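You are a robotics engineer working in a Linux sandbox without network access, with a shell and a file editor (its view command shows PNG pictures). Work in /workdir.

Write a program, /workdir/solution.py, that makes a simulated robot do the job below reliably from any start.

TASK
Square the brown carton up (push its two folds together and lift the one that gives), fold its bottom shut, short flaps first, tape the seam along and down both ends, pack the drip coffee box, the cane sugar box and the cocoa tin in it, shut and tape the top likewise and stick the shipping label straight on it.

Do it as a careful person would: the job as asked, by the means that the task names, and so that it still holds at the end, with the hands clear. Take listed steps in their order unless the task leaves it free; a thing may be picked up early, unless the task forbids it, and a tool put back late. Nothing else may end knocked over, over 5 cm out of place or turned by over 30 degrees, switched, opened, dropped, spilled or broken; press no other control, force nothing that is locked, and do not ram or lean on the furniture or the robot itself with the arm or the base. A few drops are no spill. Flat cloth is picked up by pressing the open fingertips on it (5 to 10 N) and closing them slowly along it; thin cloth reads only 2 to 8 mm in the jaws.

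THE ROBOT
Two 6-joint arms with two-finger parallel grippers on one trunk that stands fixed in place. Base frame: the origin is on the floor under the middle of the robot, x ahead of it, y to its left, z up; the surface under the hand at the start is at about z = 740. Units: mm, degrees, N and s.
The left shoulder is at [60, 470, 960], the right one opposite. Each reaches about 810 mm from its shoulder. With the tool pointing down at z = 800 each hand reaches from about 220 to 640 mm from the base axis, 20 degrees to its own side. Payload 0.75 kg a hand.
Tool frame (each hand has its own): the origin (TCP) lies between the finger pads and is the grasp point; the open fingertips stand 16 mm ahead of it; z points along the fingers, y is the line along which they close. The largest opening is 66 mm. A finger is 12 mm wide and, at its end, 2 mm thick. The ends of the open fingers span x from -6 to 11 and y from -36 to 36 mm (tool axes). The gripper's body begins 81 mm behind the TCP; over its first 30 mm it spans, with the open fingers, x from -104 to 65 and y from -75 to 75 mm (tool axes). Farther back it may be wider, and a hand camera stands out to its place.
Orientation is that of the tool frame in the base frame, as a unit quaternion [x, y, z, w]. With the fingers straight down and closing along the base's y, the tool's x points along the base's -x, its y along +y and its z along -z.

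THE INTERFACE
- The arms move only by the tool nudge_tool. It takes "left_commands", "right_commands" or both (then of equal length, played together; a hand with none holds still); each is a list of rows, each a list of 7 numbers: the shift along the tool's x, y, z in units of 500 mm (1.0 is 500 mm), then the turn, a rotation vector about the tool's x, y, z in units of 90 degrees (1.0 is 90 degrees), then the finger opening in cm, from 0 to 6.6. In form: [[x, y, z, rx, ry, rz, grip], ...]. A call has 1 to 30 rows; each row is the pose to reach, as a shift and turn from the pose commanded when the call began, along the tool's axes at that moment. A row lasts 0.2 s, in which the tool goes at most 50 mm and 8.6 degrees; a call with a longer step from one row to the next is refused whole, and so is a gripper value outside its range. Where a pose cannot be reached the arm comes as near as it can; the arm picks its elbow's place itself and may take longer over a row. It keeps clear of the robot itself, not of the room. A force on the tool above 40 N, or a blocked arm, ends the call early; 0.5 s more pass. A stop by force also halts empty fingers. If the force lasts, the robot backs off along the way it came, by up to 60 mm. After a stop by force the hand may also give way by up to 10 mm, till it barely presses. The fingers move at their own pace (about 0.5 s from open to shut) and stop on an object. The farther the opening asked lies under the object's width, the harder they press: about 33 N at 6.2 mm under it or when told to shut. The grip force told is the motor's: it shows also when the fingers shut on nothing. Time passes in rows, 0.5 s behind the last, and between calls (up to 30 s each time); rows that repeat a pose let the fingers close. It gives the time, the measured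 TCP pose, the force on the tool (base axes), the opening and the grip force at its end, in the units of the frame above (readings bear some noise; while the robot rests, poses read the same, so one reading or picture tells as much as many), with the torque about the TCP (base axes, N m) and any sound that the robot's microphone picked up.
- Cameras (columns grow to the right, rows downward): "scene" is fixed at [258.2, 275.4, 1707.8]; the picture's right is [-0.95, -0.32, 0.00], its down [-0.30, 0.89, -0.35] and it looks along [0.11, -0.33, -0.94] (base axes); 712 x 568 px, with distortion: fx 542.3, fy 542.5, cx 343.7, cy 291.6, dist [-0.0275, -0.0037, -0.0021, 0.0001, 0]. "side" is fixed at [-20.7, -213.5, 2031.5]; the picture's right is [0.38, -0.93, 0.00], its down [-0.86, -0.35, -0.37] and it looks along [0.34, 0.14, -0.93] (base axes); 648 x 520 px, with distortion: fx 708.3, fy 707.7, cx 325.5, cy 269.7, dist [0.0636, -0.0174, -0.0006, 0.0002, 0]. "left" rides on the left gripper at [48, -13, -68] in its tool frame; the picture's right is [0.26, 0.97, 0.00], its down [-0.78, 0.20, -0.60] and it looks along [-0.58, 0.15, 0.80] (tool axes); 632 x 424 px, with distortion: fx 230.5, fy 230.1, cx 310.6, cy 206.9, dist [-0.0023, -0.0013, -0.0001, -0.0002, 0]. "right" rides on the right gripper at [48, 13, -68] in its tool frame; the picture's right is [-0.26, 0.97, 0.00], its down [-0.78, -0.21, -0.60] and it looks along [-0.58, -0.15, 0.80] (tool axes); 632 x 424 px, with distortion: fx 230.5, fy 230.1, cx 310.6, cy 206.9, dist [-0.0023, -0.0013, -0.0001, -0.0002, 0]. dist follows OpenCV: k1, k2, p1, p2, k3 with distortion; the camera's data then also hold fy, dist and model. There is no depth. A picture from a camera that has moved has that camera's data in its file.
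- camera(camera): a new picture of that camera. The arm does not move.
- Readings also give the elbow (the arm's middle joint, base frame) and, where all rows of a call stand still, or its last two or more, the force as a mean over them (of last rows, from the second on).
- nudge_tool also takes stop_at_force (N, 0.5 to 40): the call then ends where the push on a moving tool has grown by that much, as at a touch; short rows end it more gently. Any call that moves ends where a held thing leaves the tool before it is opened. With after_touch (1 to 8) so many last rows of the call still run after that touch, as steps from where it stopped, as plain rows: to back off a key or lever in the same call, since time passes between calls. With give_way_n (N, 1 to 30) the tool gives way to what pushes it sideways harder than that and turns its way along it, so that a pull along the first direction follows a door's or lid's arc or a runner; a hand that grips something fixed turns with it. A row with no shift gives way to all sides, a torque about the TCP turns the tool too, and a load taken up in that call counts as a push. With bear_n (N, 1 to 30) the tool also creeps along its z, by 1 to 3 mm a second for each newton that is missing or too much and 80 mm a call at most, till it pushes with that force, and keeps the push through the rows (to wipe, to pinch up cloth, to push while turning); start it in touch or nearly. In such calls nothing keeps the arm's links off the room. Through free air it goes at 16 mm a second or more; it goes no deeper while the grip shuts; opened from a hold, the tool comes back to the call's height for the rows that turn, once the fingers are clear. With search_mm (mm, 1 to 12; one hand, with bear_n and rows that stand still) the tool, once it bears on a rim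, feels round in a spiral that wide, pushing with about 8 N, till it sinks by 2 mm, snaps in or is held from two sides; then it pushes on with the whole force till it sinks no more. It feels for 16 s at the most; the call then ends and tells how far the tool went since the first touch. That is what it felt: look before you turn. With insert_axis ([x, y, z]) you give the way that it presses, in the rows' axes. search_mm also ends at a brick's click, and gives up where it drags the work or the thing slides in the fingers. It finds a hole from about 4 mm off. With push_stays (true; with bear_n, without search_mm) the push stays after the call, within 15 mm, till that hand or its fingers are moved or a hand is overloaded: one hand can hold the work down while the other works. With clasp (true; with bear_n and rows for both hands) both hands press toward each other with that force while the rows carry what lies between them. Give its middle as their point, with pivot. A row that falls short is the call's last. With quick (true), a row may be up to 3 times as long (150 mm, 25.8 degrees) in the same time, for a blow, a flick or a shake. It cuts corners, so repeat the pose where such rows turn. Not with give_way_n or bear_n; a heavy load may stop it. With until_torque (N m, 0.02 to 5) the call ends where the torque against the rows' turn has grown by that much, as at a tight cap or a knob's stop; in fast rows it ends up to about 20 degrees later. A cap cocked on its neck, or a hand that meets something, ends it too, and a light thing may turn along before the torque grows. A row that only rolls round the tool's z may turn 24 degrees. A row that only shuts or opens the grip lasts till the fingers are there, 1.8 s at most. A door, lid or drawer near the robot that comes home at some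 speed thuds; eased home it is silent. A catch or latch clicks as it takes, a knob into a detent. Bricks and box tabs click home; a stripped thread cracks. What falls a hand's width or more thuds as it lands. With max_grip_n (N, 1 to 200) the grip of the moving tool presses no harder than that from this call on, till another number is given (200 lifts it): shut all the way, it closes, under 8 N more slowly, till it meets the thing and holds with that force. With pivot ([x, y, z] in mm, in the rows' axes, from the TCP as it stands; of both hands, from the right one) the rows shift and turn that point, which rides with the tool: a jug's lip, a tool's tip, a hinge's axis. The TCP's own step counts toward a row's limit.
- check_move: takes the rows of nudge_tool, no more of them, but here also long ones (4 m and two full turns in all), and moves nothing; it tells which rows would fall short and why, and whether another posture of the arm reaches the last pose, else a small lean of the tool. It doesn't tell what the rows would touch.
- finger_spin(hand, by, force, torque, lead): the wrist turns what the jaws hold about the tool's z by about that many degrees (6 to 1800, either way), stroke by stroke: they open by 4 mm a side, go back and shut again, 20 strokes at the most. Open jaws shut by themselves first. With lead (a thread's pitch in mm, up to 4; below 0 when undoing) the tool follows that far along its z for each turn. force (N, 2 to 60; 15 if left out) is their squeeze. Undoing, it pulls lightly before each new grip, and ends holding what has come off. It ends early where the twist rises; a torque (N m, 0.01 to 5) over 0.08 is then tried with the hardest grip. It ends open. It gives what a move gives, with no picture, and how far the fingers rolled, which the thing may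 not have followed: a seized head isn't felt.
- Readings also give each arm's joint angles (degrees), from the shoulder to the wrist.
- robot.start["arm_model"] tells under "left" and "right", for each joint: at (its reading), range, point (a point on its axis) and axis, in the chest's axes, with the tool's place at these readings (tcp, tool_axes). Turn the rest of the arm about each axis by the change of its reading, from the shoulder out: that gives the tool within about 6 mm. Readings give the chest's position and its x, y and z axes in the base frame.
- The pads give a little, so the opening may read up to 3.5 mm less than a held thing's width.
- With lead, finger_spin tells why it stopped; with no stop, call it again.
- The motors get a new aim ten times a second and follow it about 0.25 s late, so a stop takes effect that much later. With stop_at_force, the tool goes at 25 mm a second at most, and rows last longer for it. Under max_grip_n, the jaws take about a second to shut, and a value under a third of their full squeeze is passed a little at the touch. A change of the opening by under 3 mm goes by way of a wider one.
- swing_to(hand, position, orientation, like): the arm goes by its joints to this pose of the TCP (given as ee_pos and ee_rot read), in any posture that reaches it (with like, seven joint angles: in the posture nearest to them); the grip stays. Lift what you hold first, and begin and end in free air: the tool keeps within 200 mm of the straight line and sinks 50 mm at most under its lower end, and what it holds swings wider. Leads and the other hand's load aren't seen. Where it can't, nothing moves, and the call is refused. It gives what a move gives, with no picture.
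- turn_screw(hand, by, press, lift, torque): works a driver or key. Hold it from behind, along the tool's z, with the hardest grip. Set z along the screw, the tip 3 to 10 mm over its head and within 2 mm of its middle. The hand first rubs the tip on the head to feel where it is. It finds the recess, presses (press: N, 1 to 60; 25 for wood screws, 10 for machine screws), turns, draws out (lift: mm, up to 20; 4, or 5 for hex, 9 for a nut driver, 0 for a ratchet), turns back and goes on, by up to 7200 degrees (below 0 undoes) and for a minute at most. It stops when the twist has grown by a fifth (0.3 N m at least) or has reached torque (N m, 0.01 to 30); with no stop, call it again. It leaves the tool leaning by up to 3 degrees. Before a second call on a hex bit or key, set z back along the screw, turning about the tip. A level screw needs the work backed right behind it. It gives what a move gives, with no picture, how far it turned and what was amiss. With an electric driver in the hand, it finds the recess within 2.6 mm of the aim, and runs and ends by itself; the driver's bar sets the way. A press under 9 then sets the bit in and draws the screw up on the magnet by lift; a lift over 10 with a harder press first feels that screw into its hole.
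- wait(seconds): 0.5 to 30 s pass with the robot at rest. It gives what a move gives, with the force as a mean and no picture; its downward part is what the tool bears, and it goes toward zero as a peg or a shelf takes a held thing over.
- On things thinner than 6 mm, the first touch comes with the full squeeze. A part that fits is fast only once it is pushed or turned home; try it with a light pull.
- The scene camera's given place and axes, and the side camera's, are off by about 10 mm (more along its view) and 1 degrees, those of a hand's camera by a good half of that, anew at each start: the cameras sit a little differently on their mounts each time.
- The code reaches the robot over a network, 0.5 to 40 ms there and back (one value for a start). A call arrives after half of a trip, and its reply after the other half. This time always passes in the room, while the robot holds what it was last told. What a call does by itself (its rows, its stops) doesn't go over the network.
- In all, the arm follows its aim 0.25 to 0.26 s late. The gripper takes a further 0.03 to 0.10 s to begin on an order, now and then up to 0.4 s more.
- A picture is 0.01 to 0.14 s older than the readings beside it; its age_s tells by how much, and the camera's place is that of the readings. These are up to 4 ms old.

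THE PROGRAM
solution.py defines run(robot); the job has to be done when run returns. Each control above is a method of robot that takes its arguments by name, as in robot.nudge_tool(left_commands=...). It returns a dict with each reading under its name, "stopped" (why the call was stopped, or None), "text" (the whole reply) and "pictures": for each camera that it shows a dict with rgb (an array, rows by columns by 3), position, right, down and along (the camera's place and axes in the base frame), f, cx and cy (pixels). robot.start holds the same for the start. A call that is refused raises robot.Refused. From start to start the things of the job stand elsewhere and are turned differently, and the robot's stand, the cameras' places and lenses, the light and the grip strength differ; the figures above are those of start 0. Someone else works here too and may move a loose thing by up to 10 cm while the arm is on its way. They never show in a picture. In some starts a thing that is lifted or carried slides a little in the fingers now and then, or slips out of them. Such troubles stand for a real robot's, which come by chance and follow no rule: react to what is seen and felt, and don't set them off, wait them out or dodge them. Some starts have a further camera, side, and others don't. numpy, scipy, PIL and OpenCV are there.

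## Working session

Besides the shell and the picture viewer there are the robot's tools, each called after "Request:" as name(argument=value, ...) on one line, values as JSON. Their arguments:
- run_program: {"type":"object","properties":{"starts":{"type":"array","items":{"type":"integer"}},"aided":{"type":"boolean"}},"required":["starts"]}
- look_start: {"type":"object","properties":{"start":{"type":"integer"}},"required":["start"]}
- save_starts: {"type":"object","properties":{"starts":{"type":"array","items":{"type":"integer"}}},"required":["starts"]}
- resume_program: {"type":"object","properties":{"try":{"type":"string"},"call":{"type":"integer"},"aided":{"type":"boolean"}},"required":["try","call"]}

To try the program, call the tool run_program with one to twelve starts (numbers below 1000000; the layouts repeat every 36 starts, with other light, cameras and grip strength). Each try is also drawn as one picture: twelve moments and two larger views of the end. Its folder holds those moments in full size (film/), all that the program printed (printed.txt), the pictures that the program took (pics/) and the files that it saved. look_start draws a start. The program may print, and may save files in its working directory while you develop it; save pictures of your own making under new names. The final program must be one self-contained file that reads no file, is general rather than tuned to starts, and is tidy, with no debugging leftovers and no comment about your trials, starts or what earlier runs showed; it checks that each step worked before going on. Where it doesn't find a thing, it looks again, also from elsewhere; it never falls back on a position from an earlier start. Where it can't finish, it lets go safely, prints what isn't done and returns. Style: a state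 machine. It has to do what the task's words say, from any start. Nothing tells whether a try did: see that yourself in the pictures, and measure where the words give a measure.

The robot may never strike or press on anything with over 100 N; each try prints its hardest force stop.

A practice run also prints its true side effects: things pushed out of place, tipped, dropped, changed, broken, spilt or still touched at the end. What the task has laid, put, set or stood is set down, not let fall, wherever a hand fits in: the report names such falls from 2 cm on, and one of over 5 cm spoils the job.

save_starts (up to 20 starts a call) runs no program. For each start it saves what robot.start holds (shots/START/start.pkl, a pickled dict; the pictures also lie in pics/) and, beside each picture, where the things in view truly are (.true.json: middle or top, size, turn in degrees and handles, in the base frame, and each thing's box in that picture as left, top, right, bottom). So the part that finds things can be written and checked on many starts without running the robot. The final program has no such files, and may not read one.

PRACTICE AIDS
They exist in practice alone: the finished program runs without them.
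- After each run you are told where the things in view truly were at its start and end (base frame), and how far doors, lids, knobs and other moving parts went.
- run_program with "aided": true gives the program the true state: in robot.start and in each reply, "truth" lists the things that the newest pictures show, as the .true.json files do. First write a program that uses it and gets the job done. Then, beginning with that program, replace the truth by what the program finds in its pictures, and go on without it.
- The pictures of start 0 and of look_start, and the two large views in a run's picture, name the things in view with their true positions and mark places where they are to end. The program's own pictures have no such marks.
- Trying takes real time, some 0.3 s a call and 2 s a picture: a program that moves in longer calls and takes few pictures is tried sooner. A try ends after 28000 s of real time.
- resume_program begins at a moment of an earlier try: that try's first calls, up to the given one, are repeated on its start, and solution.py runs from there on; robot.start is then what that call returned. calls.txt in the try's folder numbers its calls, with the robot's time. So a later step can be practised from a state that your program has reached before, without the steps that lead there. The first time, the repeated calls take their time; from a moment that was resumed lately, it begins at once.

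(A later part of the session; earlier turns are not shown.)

```bash
cd /workdir && cat src/h_goods.py src/g_taping.py
```

```text
# ------------------------------------------------------------------------------------- goods and label

# How a good is taken and put: the hand's pitch, its heading from a box's length or else from the arm's own plane,
# how far it may be askew to a box, how far from the middle it grips, how far along from the place it comes down,
# and how high it carries.
Way = namedtuple("Way", "pitch swing skew off_centre slant height")
GRIP_DEPTH = 14


def carry_path(arm, good, target, way):
    """The hand's poses to take a good from above and to set it down on the target frame."""
    def at(point, heading, grip, flatter=0):
        return arm.pose(point, way.pitch - flatter, heading, 0, grip)

    def high(point, heading, grip):
        return at(point * LEVEL + way.height * Z + hold, heading, grip, ramp(way.pitch, (55, 0), (70, 14)))

    width, hold = 2 * good.half[1], (good.top - TABLE - GRIP_DEPTH) * Z
    own = heading_of(good.origin - arm.shoulder)
    along = (own if good.half[0] == good.half[1] else good.heading) + way.swing
    taken, put = along + np.clip(wrap(own - along), -way.skew, way.skew), target.heading
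    middle = good.at(z=TABLE) + hold
    here = middle + way.off_centre * toward(along)
    there, over = target.at(way.off_centre) + hold, target.at(way.off_centre + way.slant) + hold
    wide, loose = min(OPEN, width + 20 + way.skew), width + 10
    return [at(middle + 120 * Z, taken, OPEN, 12), at(middle + 48 * Z, taken, OPEN), at(here, taken, wide),
            at(here + 20 * Z, taken, 0), high(here, taken, 0), high(over, put, 0), at(over + 85 * Z, put, 0),
            at(over + 14 * Z, put, 0), at(there + 10 * Z, put, 0), at(there, put, 0),
            at(there + 18 * Z, put, loose), at(over + 85 * Z, put, loose), high(over, put, OPEN)]


def pick_up(hands, path, width):
    arm = hands.left
    hands.move(left=path[2].shifted(24 * Z), rows=3)
    hands.move(left=path[2], step=8)
    if hands.lag(arm)[2] > 6:
        raise Setback("a finger has landed on the good")
    hands.grip(arm, 0, 5)
    if not width - 6 < hands.gap(arm) < width + 5:
        hands.grip(arm, OPEN)
        raise Setback("the good is not in the fingers")
    arm.holding = True
    hands.move(left=path[3:6], step=25)


def set_down(hands, path, width):
    arm = hands.left
    hands.move(left=path[5:7], step=25)
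    hands.move(left=path[7:10], step=10)
    arm.holding = False
    if hands.gap(arm) < width - 8:
        raise Setback("the good has slipped out")
    hands.grip(arm, width + 10)
    hands.move(left=path[10:], step=20)


LABEL_SIDE = 39   # from the seam to the label's middle


def lay_label(hands, label, top, arrived, see_top):
    """Peel the label off by its free end, lay it on the carton's top beside the seam and press it down all over."""
    left, right = hands.arms
    left.tip, right.tip = TIP, LOWER_EDGE

    def pinch(frame, u, v, z, pitch, grip, way):
        R = turn(frame.heading * Z) @ turn(pitch * Y) @ pitched(way[0], 0, way[1])
        return Pose(frame.at(u, v, z) - R @ TIP, R, grip, NONE)

    def peeling(way):
        keys = [(-30, 90, 30), (-25, 25, 30), (-20, 0, 30), (15, 0, 30), (14, 12, 0), (8, 30, 0), (-10, 60, 0),
                (-40, 120, 0)]
        return [pinch(label, u - 50, 0, LABEL_HEIGHT + z, 20, grip, way) for u, z, grip in keys]

    def laying(way):
        keys = [(-44, 90, 0), (-40, 35, 0), (-38, 12, 0), (-75, 12, 14), (-120, 80, 30)]
        return [pinch(top, u, LABEL_SIDE, z, 25, grip, way) for u, z, grip in keys]

    def fingers(u, z, press=0, grip=0):
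        return right.pose(top.at(u, LABEL_SIDE, z), 62, top.heading + 90, 0, grip, -press * Z, LOWER_EDGE)

    ways = list(itertools.product((0, -20, -40, -60), (90, -90)))      # the hand's skew and roll
    paths = [peeling(way) + laying(way)[:2] for way in ways]
    hands.rest(right)
    path = hands.enter(left, paths, ("feeder",))
    arrived()
    hands.move(left=path[1:3], step=15)
    hands.move(left=path[3], step=8)
    hands.grip(left, 0, 5)
    hands.move(left=path[4:7], step=6)
    hands.move(left=path[7], step=15)
    top = see_top()
    hands.rest(right)
    path = laying(next(way for way, other in zip(ways, paths) if other is path))
    hands.move(left=path[0], step=15)
    waiting = fingers(90, 90).shifted(-80 * top.v)
    hands.enter(right, [[waiting, fingers(20, 1), fingers(-45, 1)]])
    hands.move(left=path[1], right=waiting, step=8)
    hands.move(left=path[2], step=5)
    hands.move(right=fingers(20, 30), step=30)
    hands.move(right=fingers(20, 0, 6), step=5)
    hands.grip(left, 14)
    hands.move(left=path[3], step=5)
    hands.move(left=path[4])
    hands.move(right=fingers(20, 12))
    for u in (6, -8, -22, -34, -45, 32, 43):
        for v in (-18, 18):
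            hands.move(right=[fingers(u, z, press).shifted(v * top.v) for z, press in ((12, 0), (2, 0), (0, 7), (0, 7))],
                       step=12)
            hands.move(right=fingers(u, 12).shifted(v * top.v))
    hands.move(right=waiting)


# ------------------------------------------------------------------------------------------------ taping

GUN_GRIP = (vec(-192, 33.2, -3), pitched(0, 90, 180))   # the TCP's pose in the gun's frame
GUN_MASS_CENTRE, GUN_WEIGHT = vec(-130, 45, 0), 3.5
ROLLER = 12.0
END_WALL = OUTER_LENGTH + ROLLER
DOWN_THE_END, NEAR_EDGE = -48, -4   # heights over the top: of the strip's ends, and of the end wall's upper edge


def with_gun(roller, axes, grip, push=NONE):
    return Pose(roller + axes @ grip[0], axes @ grip[1], 0, push)


def bear_gun(arm, grip):
    arm.tip = -grip[1].T @ grip[0]
    arm.load = grip[1].T @ (GUN_MASS_CENTRE - grip[0]), GUN_WEIGHT


def gun_lift(gun, twist, x):
    """The hand's way from where it grips the lying gun, askew by twist: it turns the gun on the table, rolls it up
    over its back edge, so that its weight does not twist it in the fingers, and lifts it."""
    grip = (GUN_GRIP[0] - 7 * Z, GUN_GRIP[1])
    across, edge = turn(90 * Z), vec(-106, 114, -29)
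    pivot = vec(x, -470, GUN_HEIGHT) + across @ (edge - grip[0] * LEVEL)
    first = with_gun(gun.at(z=GUN_HEIGHT), turn(gun.heading * Z), grip)
    path = [first._replace(R=turn(twist * Z) @ first.R)]
    for roll in np.linspace(0, 72, 13):
        axes = across @ turn(-roll * X)
        path.append(with_gun(pivot - axes @ edge + (2 + roll / 30) * Z, axes, grip))
    return path + [path[-1].shifted(vec(10, 0, 60)), Pose(vec(520, -470, 1060), pitched(0, 0), 0, NONE)]


def measure_grip(eyes, grip, spread):
    """How far the gun sits otherwise in the right hand than grip has it."""
    hands = eyes.hands
    picture = eyes.snap(hands.right)
    picture.slack = picture.slack / 4
    shape, red = held_gun(hands.where(hands.right), grip, spread), picture.mask("red")

    def likeness(x):
        expected = picture.filled(picture.silhouette(shape.hulls(x)))
        return (expected & red).sum() / (expected | red).sum()

    guess = max((vec(slid, 0, 0, 0) for slid in range(-60, 31, 3)), key=likeness)
    if abs(guess[0]) > 24:
        raise Setback("the gun has slid in the fingers")
    sighting = fit(shape, guess, [picture])
    return sighting.x if sighting.quality > 0.15 else guess


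class TapeRun:
    """One strip of tape: up the carton's +u end, along the seam and down the other end, feeling for the edges and
    listening for the tape as it comes off the roll.

    A key gives the roller's goal in the seam's plane: how far along, how high over the top, the gun's lean, and the
    push along and down. The leans are such that the pushes do not pry the fingers open."""

    def __init__(self, eyes, box, grip, bare):
        self.eyes, self.hands, self.arm, self.box, self.grip = eyes, eyes.hands, eyes.hands.right, box, grip
        self.along, self.top = -box.u, box.at(z=5.5)
        self.bare = bare          # which of the TAPE_SPOTS have no tape yet
        self.first_gap = self.hands.gap(self.arm)
        self.prying = -1          # which way the push pries the fingers open
        self.offset = NONE        # where the roller was felt to be, less where the readings have it
        self.heard_at = -math.inf
        self.detours = [-12, 12, 0, -24, 24]
        self.aside, self.trim, self.key = 0.0, 0.0, (-END_WALL - 5, 65, 145, 0, 0)

    def held(self):
        """The grip, turned by as much as the fingers are pried open."""
        wider = max(0, self.hands.gap(self.arm) - self.first_gap - 0.1)
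        pry = self.prying * (3 * wider + min(2.5, 5 * max(0, wider - 0.15)))
        return self.grip[0], turn(pry * Z) @ self.grip[1]

    def look(self):
        change = measure_grip(self.eyes, self.held(), vec(2, 2, 6, 2))
        slid = abs(change[0]) > 9
        self.grip, self.offset = shifted_grip(self.grip, change * (slid, 1, 1, 0)), self.offset * (not slid)

    def pose(self, key):
        along, height, lean, push, press = key
        co, si = cos_sin(lean)
        x, y = -self.along * co - Z * si, Z * co - self.along * si
        roller = self.top - self.offset + self.along * along + Z * height + self.box.v * (self.aside - self.trim)
        return with_gun(roller, np.column_stack([x, y, np.cross(x, y)]), self.held(), push * self.along - press * Z)

    @property
    def place(self):
        d = self.hands.tip(self.arm) + self.offset - self.top
        return vec(d @ self.along, d[2])

    def go(self, *keys, step=10):
        """Move through keys; returns what was heard on the way."""
        before = len(self.hands.sounds)
        route = between([self.key, *keys], lambda d: max(2, norm(d[:2]) / step, abs(d[2]) / 4))
        bear_gun(self.arm, self.held())
        self.hands.move(right=[self.pose(key) for key in route], step=max(step, 24))
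        self.key = keys[-1]
        bear_gun(self.arm, self.held())
        self.trim = np.clip(0.7 * self.trim + 0.3 * self.hands.lag(self.arm) @ self.box.v, -10, 10)
        if "rip" in self.hands.sounds[before:]:
            self.heard_at = self.key[0]
        return self.hands.sounds[before:]

    def felt(self, axis, value):
        """Take it that the roller is at this value of an axis; returns how far off it seemed."""
        miss = self.place[axis] - value
        if abs(miss) > 30:
            raise Setback("the roller is not where it should be")
        self.offset = self.offset - (self.along, Z)[axis] * miss
        return miss

    def settle(self, axis, key):
        for _ in range(4):
            self.go(key)
            if abs(self.felt(axis, key[axis])) < 2:
                return
        raise Setback("the roller did not find the carton")

    def roll_to_edge(self, axis, sense, keys, expected):
        """Roll on till the surface falls away, and take the roller's place from that edge."""
        before = 0
        for key in keys:
            self.go(key)
            fell = max(0, sense * self.felt(axis, key[axis]))
            if key[1 - axis] > expected and (fell > 3.5 or fell + before > 5):
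                fell += before
                break
            before = fell if fell > 1.2 else 0
        else:
            raise Setback("the roller did not find the carton's edge")
        past = math.sqrt(ROLLER ** 2 - max(0, ROLLER - fell) ** 2)
        self.felt(axis, keys[0][axis] + sense * fell)
        self.felt(1 - axis, past + (OUTER_LENGTH if axis else NEAR_EDGE))
        self.key = (*self.place, *self.key[2:])

    def on_end(self, height, away=0, push=0):
        lean = ramp(self.top[2] + height - TABLE, (50, 143), (105, 170))
        return -END_WALL - away, height, lean, push, -push / 6

    def on_top(self, along, up=0, press=5):
        return along, ROLLER + up, ramp(along, (-97, 98), (-83, 90), (-20, 90), (78, 38)), press / 10, press

    def up_the_end(self):
        self.go(self.key)
        for push in (4, 5.5):
            self.look()
            self.go(self.on_end(30, 35), self.on_end(-5, 35), self.on_end(DOWN_THE_END, 35), step=20)
            self.go(self.on_end(DOWN_THE_END, 12))
            self.settle(0, self.on_end(DOWN_THE_END, 0, 2.5))
            self.roll_to_edge(0, 1, [self.on_end(height, 0, push) for height in range(DOWN_THE_END, 40, 8)], -24)
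            self.go((-114, 24, self.key[2], 0, 0))
            if self.heard_at > -math.inf or not self.bare[:3].any():
                break
        self.blame_the_grip()
        self.go((-108, 24, 140, 0, 0))
        self.look()
        self.land(-100)
        self.heard_at = -97

    def blame_the_grip(self):
        """While the gun is level, a miss in height comes from how it sits in the fingers, and will turn with it."""
        tilt = math.degrees(self.offset[2] / norm(self.grip[0]))
        self.grip, self.offset = (self.grip[0], turn(tilt * Z) @ self.grip[1]), self.offset * LEVEL

    def land(self, along):
        """Set the roller down on the top; if it drops over the edge instead, a little farther on."""
        for up, press in ((14, 0), (7, 0), (0, 4.5)):
            self.go(self.on_top(along, up, press))
        if self.place[1] < ROLLER - 6 or self.place[0] < along - 4:
            self.go(self.on_top(along - 8, 14, 0))
            self.offset = self.offset - 9 * self.along
            self.go(self.on_top(along, 14, 0))
        self.settle(1, self.on_top(along, 0, 4.5))

    def step_on_top(self, along):
        """Roll a little way, and hop over what may stop the roller."""
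        for _ in range(3):
            self.go(self.on_top(along))
            stuck = self.place[0]
            if stuck > along - 8:
                self.felt(1, ROLLER)
                return
            self.key = self.on_top(stuck)
            self.go(self.on_top(stuck, 12, 0), self.on_top(stuck + 16, 12, 0), self.on_top(stuck + 16))
        raise Setback("the roller is stuck")

    def roll_on_top(self, goal):
        """Roll to a place. Where no tape has come off for a stretch, go back and try again a little to one side."""
        while self.key[0] < goal:
            self.step_on_top(min(goal, self.key[0] + 20))
            here = self.key[0]
            if not self.bare[3:-3][abs(TAPE_SPOTS[3:-3, 0] + here) < 30].all():
                self.heard_at = here
            if here - self.heard_at > 32 and self.detours:
                self.go(self.on_top(here, 14, 0))
                self.aside = self.detours.pop(0)
                self.land(max(-101, self.heard_at - 20))

    def along_the_seam(self):
        """Once the tape holds the flaps, the left hand makes way and pins the carton beside the seam."""
        def pin(u, v, z, pitch, heading=self.box.heading - 58, press=0):
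            return left.pose(self.box.at(u, v, z), pitch, heading, grip=0, push=-press * Z)

        left = self.hands.left
        self.roll_on_top(-20)
        self.hands.move(left=left.pose(self.box.at(-55, 0, 40), 45), step=12)
        self.hands.move(left=[pin(-70, 90, 60, 58, None), pin(-60, 90, 60, 45), pin(0, 62, 25, 32)], step=30)
        self.hands.move(left=pin(0, 62, 9, 32, press=10), step=6)
        self.roll_on_top(78)
        self.roll_to_edge(1, -1, [self.on_top(along, 0, 4.5) for along in range(84, 150, 6)], 85)

    def down_the_end(self):
        """Roll down the far end, from just under its edge, and lean the gun till its blade cuts the tape."""
        def on_wall(height, push=4, lean=24):
            return END_WALL + 7 * (push == 0), height, lean, -push, 0

        def roll(*heights):
            for height in heights:
                self.go(on_wall(height, lean=24 + 6 * (height < -30)))
                self.felt(0, END_WALL)

        self.go(on_wall(8, 0, 38), on_wall(-4, 0))
        self.look()
        self.prying, self.heard_at = 1, -math.inf
        for first, aside in ((-5, 0), (-1, -10), (1, 20)):
            self.aside += aside
            self.go(on_wall(first, 0))
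            self.settle(0, on_wall(first - 3, 3))
            for _ in range(4):
                roll(first)
                if self.place[1] > first - 3:
                    break
            roll(-12, -20, -29, -38)
            if self.heard_at > -math.inf or not self.bare[-3:].any():
                break
            self.go(on_wall(-38, 0))
        roll(DOWN_THE_END, DOWN_THE_END - 6)
        for lean in range(36, 70, 6):
            if "snap" in self.go(on_wall(DOWN_THE_END - 6, lean=lean)):
                break

    def leave(self):
        """Back off the carton and fly the gun over it to the near end."""
        along, height, lean = self.key[:3]
        if abs(along) > OUTER_LENGTH:
            along = math.copysign(END_WALL + 40, along)
        self.go((along, height + 6, lean, 0, 0))
        self.go((along, 60, ramp(along, (-160, 120), (160, 70)), 0, 0), (-END_WALL - 50, 60, 120, 0, 0), step=24)
```

```bash
cd /workdir && cat src/e_eyes.py src/f_folding.py
```

```text
# ----------------------------------------------------------------------------------------------- looking

# A view: the hand's heading from the arm's own plane, its pitch and its roll.
VIEWS = [(0, 72, 0), (28, 55, 0), (-28, 58, 0), (0, 90, 0), (35, 80, 0), (-15, 42, 0)]
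SEAM_VIEWS = [((0, 58, 0), (55, 58, 0)), ((-22, 45, 0), (72, 48, 0)), ((22, 68, 0), (40, 42, 0))]   # left, right
CALIBRATION_VIEWS = [(0, 75, 0), (35, 45, 55), (-10, 30, 0), (-35, 50, -60), (10, 90, -140), (25, 75, 110)]


# The edges of an open finger in the hand camera's view: where each begins, its way, and the steps along it.
FINGER_EDGES = [((-0.9, 32.5, 15.7), (-.36, .1, -1), range(3, 56, 4)), ((-0.9, 32.5, 15.7), (1, 0, 0), range(3, 8)),
                ((8.6, 34.8, 15.7), (.21, .42, -1), range(3, 43, 3))]


def camera_mount(picture, tool, brightest):
    """How a hand's camera sits on its mount, from where it shows the fingers: they are dark in every picture."""
    triples = np.array([[np.add(start, np.multiply(way, step)), np.add(start, np.multiply(way, step + 1)), (3, 38, 0)]
                        for start, way, steps in FINGER_EDGES for step in steps])
    points, ahead, within = (tool.p + np.vstack([triples, triples * (1, -1, 1)]) @ tool.R.T).transpose(1, 0, 2)
    nudge, prior = np.zeros(6), np.diag(MOUNT_SPREAD ** -2)
    for reach in (32, 24, 16, 12, 8, 4, 3, 3):
        pixels = picture.project(points, nudge)
        normals = (picture.project(ahead, nudge) - pixels)[:, ::-1] * (1, -1)
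        normals *= (np.sign(((pixels - picture.project(within, nudge)) * normals).sum(1)) / np.hypot(*normals.T))[:, None]
        offsets = np.arange(-reach, reach, 0.25)
        probes = (pixels[:, None] + normals[:, None] * offsets[:, None]).astype("f4")
        profile = cv2.remap(brightest, probes[..., 0], probes[..., 1], cv2.INTER_LINEAR, None, cv2.BORDER_REPLICATE)
        rise = (profile[:, 6:] - profile[:, :-6]) * (profile[:, :-6] < 100)
        error = offsets[rise.argmax(1) + 3]
        jacobian = np.array([((picture.project(points, nudge + step) - pixels) * normals).sum(1) / 0.1
                             for step in 0.1 * np.eye(6)]).T
        weighted = jacobian.T * (rise.max(1) > 10) / ((reach / 5) ** 2 + error ** 2)
        nudge += np.linalg.solve(weighted @ jacobian + prior, weighted @ error - prior @ nudge)
    if np.median(abs(error)) > 0.8:
        raise Setback("the fingers were not made out")
    return (nudge.reshape(2, 3) @ tool.R).ravel()


class Eyes:
    """Takes pictures, calibrates the arms by them and finds things."""

    def __init__(self, hands):
        self.hands = hands
        self.slack = LOOSE_CAMERA_SLACK
        self.cells = cuboid(range(200, 700, 10), range(0, 500, 10), (TABLE,))
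        self.bare = np.zeros(len(self.cells), bool)

    def shoot(self, camera):
        shot = self.hands.robot.camera(camera=camera)["pictures"][camera]
        left, _, right = np.linalg.svd(np.column_stack([shot["right"], shot["down"], shot["along"]]))
        return shot, vec(*shot["position"]), left @ right

    def overview(self, camera="scene"):
        return Picture(*self.shoot(camera), LOOSE_CAMERA_SLACK)

    def snap(self, arm):
        """A picture from a hand's camera, where it now is; it also adds to the map of the bare table."""
        self.hands.wait(0.5)
        shot, p, R = self.shoot(arm.name)
        picture = Picture(shot, *self.hands.corrected(arm, p, R), self.slack)
        picture.remounted(self.hands.where(arm).R, arm.mount)
        if self.slack is CAMERA_SLACK:
            self.bare |= picture.sample(picture.plain & (picture.strength < .08), self.cells)
        return picture

    def viewpoint(self, arm, target, distance, view):
        """A posture from which the camera sees the target clear of the fingers, as near to the view as may be."""
        swing, pitch, roll = view
        for lower, farther in itertools.product((0, 12, 24, 36), (1, .85, 1.2)):
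            R = pitched(heading_of(target - arm.shoulder) + swing * arm.sign, pitch - lower, roll * arm.sign)
            camera = target - R @ unit(vec(-.26, -.06 * arm.sign, .96)) * distance * farther
            pose = Pose(camera - R @ vec(48, 13 * arm.sign, -68), R, OPEN, NONE)
            for q in sorted(arm.postures(pose), key=lambda q: abs(q[3])):
                if ((q > LOWEST + 8).all() and (q < HIGHEST - 8).all() and abs(q[3]) < 125
                        and arm.spare_reach(pose) > 12 and self.hands.clearance(arm, q) > 35):
                    return q
        return None

    def look(self, arm, target, distance, view):
        q = self.viewpoint(arm, target, distance, view)
        if q is None:
            return None
        if abs(q - arm.q).max() > 0.5:
            self.hands.travel(arm, q)
        if arm.goal.grip < OPEN:
            self.hands.grip(arm, OPEN)
        return self.snap(arm)

    def locate(self, what, seek, target, distance, arms, enough=0.8):
        """Look from view after view till seek(pictures) gives a good sighting. The first views aim at the target,
        later ones at what was glimpsed or around it, and the fixed cameras help with where to aim."""
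        best = Sighting(None, None, 0, None)
        for k, view in enumerate(VIEWS):
            if k == 2 and best.quality < 0.4:
                fixed = [name for name in self.hands.robot.start["pictures"] if name not in ("left", "right")]
                glimpses = [seek([self.overview(name)]) for name in fixed]
                best = best_of([best, *(glimpse._replace(quality=min(glimpse.quality, .45)) for glimpse in glimpses)])
            aim = vec(*best.x[:2], target[2]) if best.quality > 0.3 else target + (k > 1) * 110 * toward(90 * k)
            pictures = [picture for arm in arms if (picture := self.look(arm, aim, distance, view))]
            if pictures:
                best = best_of([best, seek(pictures)])
            if best.quality > max(enough - 0.06 * k, 0.55):
                return best
        raise Setback(f"the {what} was not found")

    def calibrate(self, flat):
        """Find both cameras' mounts from the fingers, then the joints' offsets from many views of the flat carton."""
        hands, pictures, effects, mounts = self.hands, [], [], []
        for index, arm in enumerate(hands.arms):
            own = []
            for view in CALIBRATION_VIEWS:
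                picture = self.look(arm, vec(*flat[:2], TABLE), 360, view)
                if picture and fit(FLAT_CARTON, flat, [picture]).quality > 0.35:
                    _, R, axes, points = arm.chain(arm.q)
                    joints = np.vstack([np.radians(np.cross(axes, picture.p - points)).T, axes.T])
                    effects.append(np.kron(np.eye(2)[index], np.hstack([joints, np.kron(np.eye(2), R)])))
                    own.append((picture, hands.where(arm)))
            hands.rest(arm)
            if len(own) < 4:
                raise Setback("the flat carton was seen too seldom")
            mounts.append(camera_mount(*own[0], np.max([picture.value for picture, _ in own], axis=0)))
            pictures += [picture.remounted(tool.R, mounts[-1]) for picture, tool in own]
        effect, spread = np.vstack(effects), np.diag(np.tile(ARM_SPREAD, 2) ** 2)
        slack = np.tile(CAMERA_SLACK, len(pictures))
        covariance = effect @ spread @ effect.T + np.diag(slack ** 2)
        sighting = fit(FLAT_CARTON, flat, pictures, covariance)
        errors = spread @ effect.T @ np.linalg.solve(covariance, sighting.nudges.ravel())
        unexplained = (sighting.nudges.ravel() - effect @ errors) / slack
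        if sighting.quality < 0.3 or unexplained.std() > 1.3:
            raise Setback("the views of the flat carton disagree")
        for arm, mount, error in zip(hands.arms, mounts, errors.reshape(2, 12)):
            arm.zero, arm.mount, arm.q = error[:6], mount + error[6:], arm.q + error[:6]
            arm.goal = arm.pose_at(arm.q, arm.goal.grip)
        self.slack = CAMERA_SLACK
        return sighting


# ------------------------------------------------------------------------------- handling the carton

def slide(hands, arms, name, start, end, grip, press):
    """Drag a thing over the table under the fingertips of one of the arms."""
    twist, top = wrap(end.heading - start.heading, 180), hands.blocks[name].top - 2
    places = [start.origin, end.origin]
    if norm(end.origin - start.origin) < 4 * abs(twist):
        places.insert(1, (start.origin + end.origin) / 2 + start.v * np.sign(400 - start.origin[0] or 1) * 35)
    drags = [0.3 * press * unit(b - a) for a, b in itertools.pairwise(places)]

    def path(arm, pitch):
        def on(k, height, push=NONE):
            heading = heading_of((start.origin + end.origin) / 2 - arm.shoulder) + twist * (k / len(drags) - 0.5)
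            return arm.pose(places[k] * LEVEL + (top + height) * Z, pitch, heading, 0, grip, push, LOWER_EDGE)

        last, down = len(drags), -press * Z
        dragging = [on(k + j, 0, drag + down) for k, drag in enumerate(drags) for j in (0, 1)]
        return [on(0, 90), on(0, 12), on(0, 0, down), *dragging, on(last, 0, down), on(last, 12), on(last, 90)]

    paths = {arm: [path(arm, pitch) for pitch in (80, 65, 50, 38, 28)] for arm in arms}
    arm = max(arms, key=lambda arm: min(hands.plan(arm, paths[arm], ("carton", name)).room, 0))
    arm.tip = LOWER_EDGE
    if arm is not arms[0]:
        hands.rest(arms[0])
    poses = hands.enter(arm, paths[arm], ("carton", name))
    for leg, step in ((poses[:2], 20), (poses[2:-1], 9), (poses[-1:], 20)):
        hands.move(**{arm.name: leg}, step=step)
    if arm is not arms[0]:
        hands.rest(arm)


def spring_open(hands, flat, arrived):
    """Push the flat carton's two folds together and lift the right one. Returns the crease that stays on the table."""
    left, right = hands.arms
    u = flat.u

    def at_folds(left_u, left_z, right_u, right_z, push=0):
        return (left.pose(flat.at(left_u, 0, left_z), 68, flat.heading, 0, 0, push * (u - Z / 5), LOWER_EDGE),
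                right.pose(flat.at(right_u, 0, right_z), 58, flat.heading + 180, 0, 0, -push * u, LOWER_EDGE))

    left.tip = right.tip = LOWER_EDGE
    for arm, over, down in zip(hands.arms, at_folds(-194, 830, 200, 830), at_folds(-194, 752, 200, 752)):
        hands.enter(arm, [[over, down]])
    arrived()
    hands.move(*at_folds(-194, 752, 200, 752))
    hands.move(*at_folds(-194, TABLE - 6, 200, TABLE - 6), step=3)
    low, high = hands.tip(left)[2] - 3, hands.tip(right)[2] + 3
    hands.move(*at_folds(-194, low, 200, high))
    hands.move(*at_folds(-186, low, 180, high), step=6)
    near, far = ((hands.tip(arm) - flat.origin) @ u for arm in hands.arms)
    hands.move(*at_folds(near, low, far, high, 21))
    hands.move(*at_folds(near, low, far - 4, high + 24, 21), step=4)
    if (hands.tip(right) - hands.tip(left)) @ u < 335:
        raise Setback("a fingertip slipped off a fold")
    return flat.at(34, 0, low + 5.5)


def bend_over(hands, crease, heading, start):
    """With a fingertip at each fold, open the carton far past square, so that it springs back to square."""
    left, right = hands.arms
    u, most = toward(heading), 135

    def squeeze(angle, lift, left_pitch, right_pitch, push):
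        (ca, sa), (cb, sb) = cos_sin(lift), cos_sin(angle - lift)
        a, b = crease + 210 * (sa * Z - ca * u), crease + 150 * (sb * Z + cb * u)
        along, outside = unit(b - a), 1 + min(angle, 90) / 30
        return (left.pose(a - outside * along, left_pitch, heading, 0, 0, push * along, UPPER_EDGE),
                right.pose(b + outside * along, right_pitch, heading + 180, 0, 0, -push * along, UPPER_EDGE))

    left.tip = right.tip = UPPER_EDGE
    there = [squeeze(t, ramp(t, (50, 0), (most, 40)), ramp(t, (15, 68), (60, 45), (most, 15)), ramp(t, (30, 58), (most, 30)),
                     ramp(t, (10, 17), (25, 12), (45, 10), (90, 5), (most, 4))) for t in np.arange(start + 4, most + 1, 4)]
    back = [squeeze(t, ramp(t, (94, 0), (most, 40)), ramp(t, (100, 42), (most, 15)), 30, ramp(t, (90, 0), (most, 4)))
            for t in range(most - 4, 89, -4)]
    if start > 20:
        for arm, pose, side in zip(hands.arms, there[0], (-u, u)):
            outside = pose.pushing(NONE).shifted(20 * side + 4 * Z)
            hands.enter(arm, [[outside.shifted(90 * Z), outside]])
        hands.move(*(arm.goal.shifted(-90 * Z) for arm in hands.arms))
        hands.move(*there[0], step=6)
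    for first in range(0, len(there), 5):
        hands.move(*zip(*there[first:first + 5]), step=30)
    hands.wait(5)
    hands.move(*zip(*back), step=30)
    hands.move(left.goal.pushing(NONE).shifted(25 * Z - 40 * u), right.goal.pushing(NONE).shifted(50 * u), step=10)
    hands.move(left.goal.shifted(130 * Z - 30 * u), right.goal.shifted(60 * Z + 30 * u), step=30)


def clasp_path(arm, keys, roll):
    """One hand's way while the carton is carried between the open fingertips of both. A key holds the carton's
    middle (x, y, z), its heading, how far it is turned about its length, and the hand's pitch."""
    side, held = -arm.sign, []
    for *middle, heading, turned, pitch in [keys[0], *between(keys, lambda d: max(norm(d[:3]) / 20, *abs(d[3:]) / 5))]:
        inward, co = side * toward(heading), cos_sin(side * turned + roll)[0]
        R = pitched(heading_of(inward), 0, side * turned + roll) @ turn(pitch * co / max(co * co, 0.5) * Y)
        held.append(Pose(vec(*middle) - 111 * inward - R @ TIP, R, OPEN, 13 * inward))
    (first, into), (last, out) = ((pose.pushing(NONE), unit(pose.push)) for pose in (held[0], held[-1]))
    return [first.shifted(70 * Z - 32 * into), first.shifted(-30 * into), first, *held,
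            last, last.shifted(-25 * out), last.shifted(200 * Z - 35 * out)]


def clasp_and_carry(hands, options, arrived):
    """Carry the carton by its end walls. An option holds the keys and the rolls that the hands may begin with."""
    for arm in hands.arms:
        arm.tip = TIP
    plans = max(([hands.plan(arm, [clasp_path(arm, keys, roll) for roll in rolls]) for arm in hands.arms]
                 for keys, rolls in options), key=lambda pair: min(plan.room for plan in pair))
    left, right = (hands.enter(arm, [plan.path] if plan.path else []) for arm, plan in zip(hands.arms, plans))
    arrived()
    for k in (1, 2, 3):
        hands.move(left[k], right[k], step=15)
    for first in range(4, len(left) - 3, 12):
        hands.move(left[first:min(first + 12, len(left) - 3)], right[first:min(first + 12, len(left) - 3)], step=30)
        if norm(hands.tip(hands.right) - hands.tip(hands.left)) < 185:
            raise Setback("the carton slipped from the hands")
    for k in (-3, -2, -1):
        hands.move(left[k], right[k], step=15 if k < -1 else 30)


def both_ends(hands, box, script, arrived):
    """Let each hand work on its end of the carton. script(pose, end, flip) gives the legs of a hand's way, each with
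    the time to wait after it; pose is the arm's, with its heading set; flip is the roll that the hand works at."""
    chosen = []
    for arm, end, heading in ((hands.left, -1, None), (hands.right, 1, box.heading + 168)):
        def pose(point, pitch, roll, grip, push=NONE, tip=TIP, arm=arm, heading=heading):
            return arm.pose(point, pitch, heading, roll, grip, push, tip)

        arm.tip = TIP
        scripts = [script(pose, end, flip) for flip in (0, 180)]
        paths = [[pose for leg, _ in legs for pose in leg] for legs in scripts]
        path = hands.enter(arm, paths)
        chosen.append(scripts[path is paths[1]])
    arrived()
    for (left, dwell), (right, _) in zip(*chosen):
        hands.move(left, right, step=15)
        if dwell:
            hands.wait(dwell)


def splay_flaps(hands, box, flaps, arrived):
    """Bend all four upper flaps outward; box is at the height of the short flaps' creases."""
    def script(pose, end, flip):
        def bend(out, half, pitches, leaning):
            def on(angle, off=0):
                co, si = cos_sin(angle)
                normal = out * co + Z * si
                point = box.origin + out * (half - 56 * si) + Z * (6 + 56 * co) - normal * (4 + off)
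                push = normal * np.clip(-angle / 8, 0, 3.5) * (off == 0)
                return pose(point, ramp(angle, (-55, pitches[0]), (0, pitches[1])), flip, 0, push)

            start = max(leaning, 0)
            above = on(start, 18).shifted(55 * Z)
            return [([above.shifted(20 * Z + 80 * end * box.u * (half == HALF_WIDTH)), above], 0),
                    ([on(start, 18), on(start)], 0),
                    ([on(t) for t in np.linspace(start, -55, 14)], 3),
                    ([on(-27, 3), on(-5, 12), on(-5, 12).shifted(70 * Z)], 0)]

        return (bend(-end * box.v, HALF_WIDTH, (62, 62), max(flaps[2:]))
                + bend(end * box.u, HALF_LENGTH, (58, 72), max(flaps[:2])))

    both_ends(hands, box, script, arrived)


def fold_flaps(hands, box, flaps, deepest, arrived):
    """Crease the short flaps in; then, with one finger holding a short flap down, roll the other finger over a long
    flap; then crease the long flaps. They spring back partly and hold the short ones under them."""
    start, lane = min(*flaps[:2], 0), (68 if max(flaps[2:]) < -10 else 44)

    def script(pose, end, flip):
        out = -end * box.v

        def short(angle, off=0):
            co, si = cos_sin(angle)
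            normal = end * box.u * co + Z * si
            return pose(box.at(end * (HALF_LENGTH - 48 * si), 0, 48 * co) + normal * (3 + off),
                        ramp(angle, (-30, 22), (0, 28), (90, 40), (114, 48)), flip, 40,
                        -normal * min(4, (angle - start) / 20) * (off == 0))

        def inner(u, z, roll, down=0, inward=0, v=25):
            return pose(box.at(end * u, -end * v, z), 31, flip + roll, OPEN, -down * Z - inward * out,
                        TIP + (34 if flip else -34) * Y)

        def pinch(u, inner_v, angle, radius, down, inward):
            co, si = cos_sin(angle)
            outer_v, outer_z = HALF_WIDTH - radius * si + 2 * co, 3.5 + radius * co + 2 * si
            across, up = outer_v - inner_v, (outer_z + 3) / cos_sin(31)[0]
            return pose(box.at(end * u, -end * (inner_v + outer_v) / 2, (outer_z - 3) / 2), 31,
                        flip + math.degrees(math.atan2(up, across)), min(math.hypot(across, up) - 3, OPEN),
                        -down * Z - inward * out)

        def long(angle, off=0):
            co, si = cos_sin(angle)
            normal, radius = out * co + Z * si, ramp(angle, (30, 58), (90, 48))
            return pose(box.at(end * 25, -end * (HALF_WIDTH - radius * si), 3.5 + radius * co) + normal * (3 + off), 52,
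                        flip, 0, -normal * ramp(angle, (25, 1), (60, 5.5), (90, 8)) * (off == 0))

        rolling = [inner(70, -3, roll, ramp(roll, (30, 2), (78, 3.5)), ramp(roll, (30, 0), (50, 2.8), (78, 3.6)))
                   for roll in np.linspace(21, 78, 11)]
        pinching = [pinch(*key) for key in between([(53, 25, 38, 64, 4, 3.6), (56, 22, 52, 60, 5, 3.3),
                                                    (58, 18, 66, 58, 5, 3)], lambda change: 3)]
        return [([short(start, 35).shifted(70 * Z), short(start, 35)], 0), ([short(start, 3)], 0),
                ([short(t) for t in np.linspace(start + 5, deepest, 14)], 4),
                ([short(t, 1) for t in (100, 90, 75, 60)], 0),
                ([pose(box.at(end * 140, 0, 50), 31, flip, OPEN), inner(150, 50, 10, v=lane)], 0),
                ([inner(70, 45, 10, v=lane - 2)], 0),
                ([inner(70, 20, 10, v=lane / 2 + 14), inner(70, -3, 15, 2, lane > 50)], 0),
                (rolling[:5], 0), (rolling[5:], 0), (pinching[:3], 0), (pinching[3:], 8),
                ([inner(70, -3, 88, 2, 2)], 0), ([inner(100, 20, 85)], 0),
                ([inner(150, 55, 60), inner(150, 110, 0), long(25, 25).shifted(50 * Z)], 0), ([long(25, 18)], 0),
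                ([long(t) for t in np.linspace(25, 90, 14)], 8), ([long(90, 20), long(90, 70)], 0)]

    both_ends(hands, box, script, arrived)


def hold_shut(hands, box):
    """Press both long flaps down, with one of the left hand's fingertips on each."""
    arm = hands.left
    arm.tip = TIP
    path = hands.enter(arm, [[arm.pose(box.at(-40, 0, z), 45, push=-push * Z) for z, push in ((85, 0), (35, 2), (8, 7))]])
    for pose in path:
        hands.move(left=pose, step=8)
```

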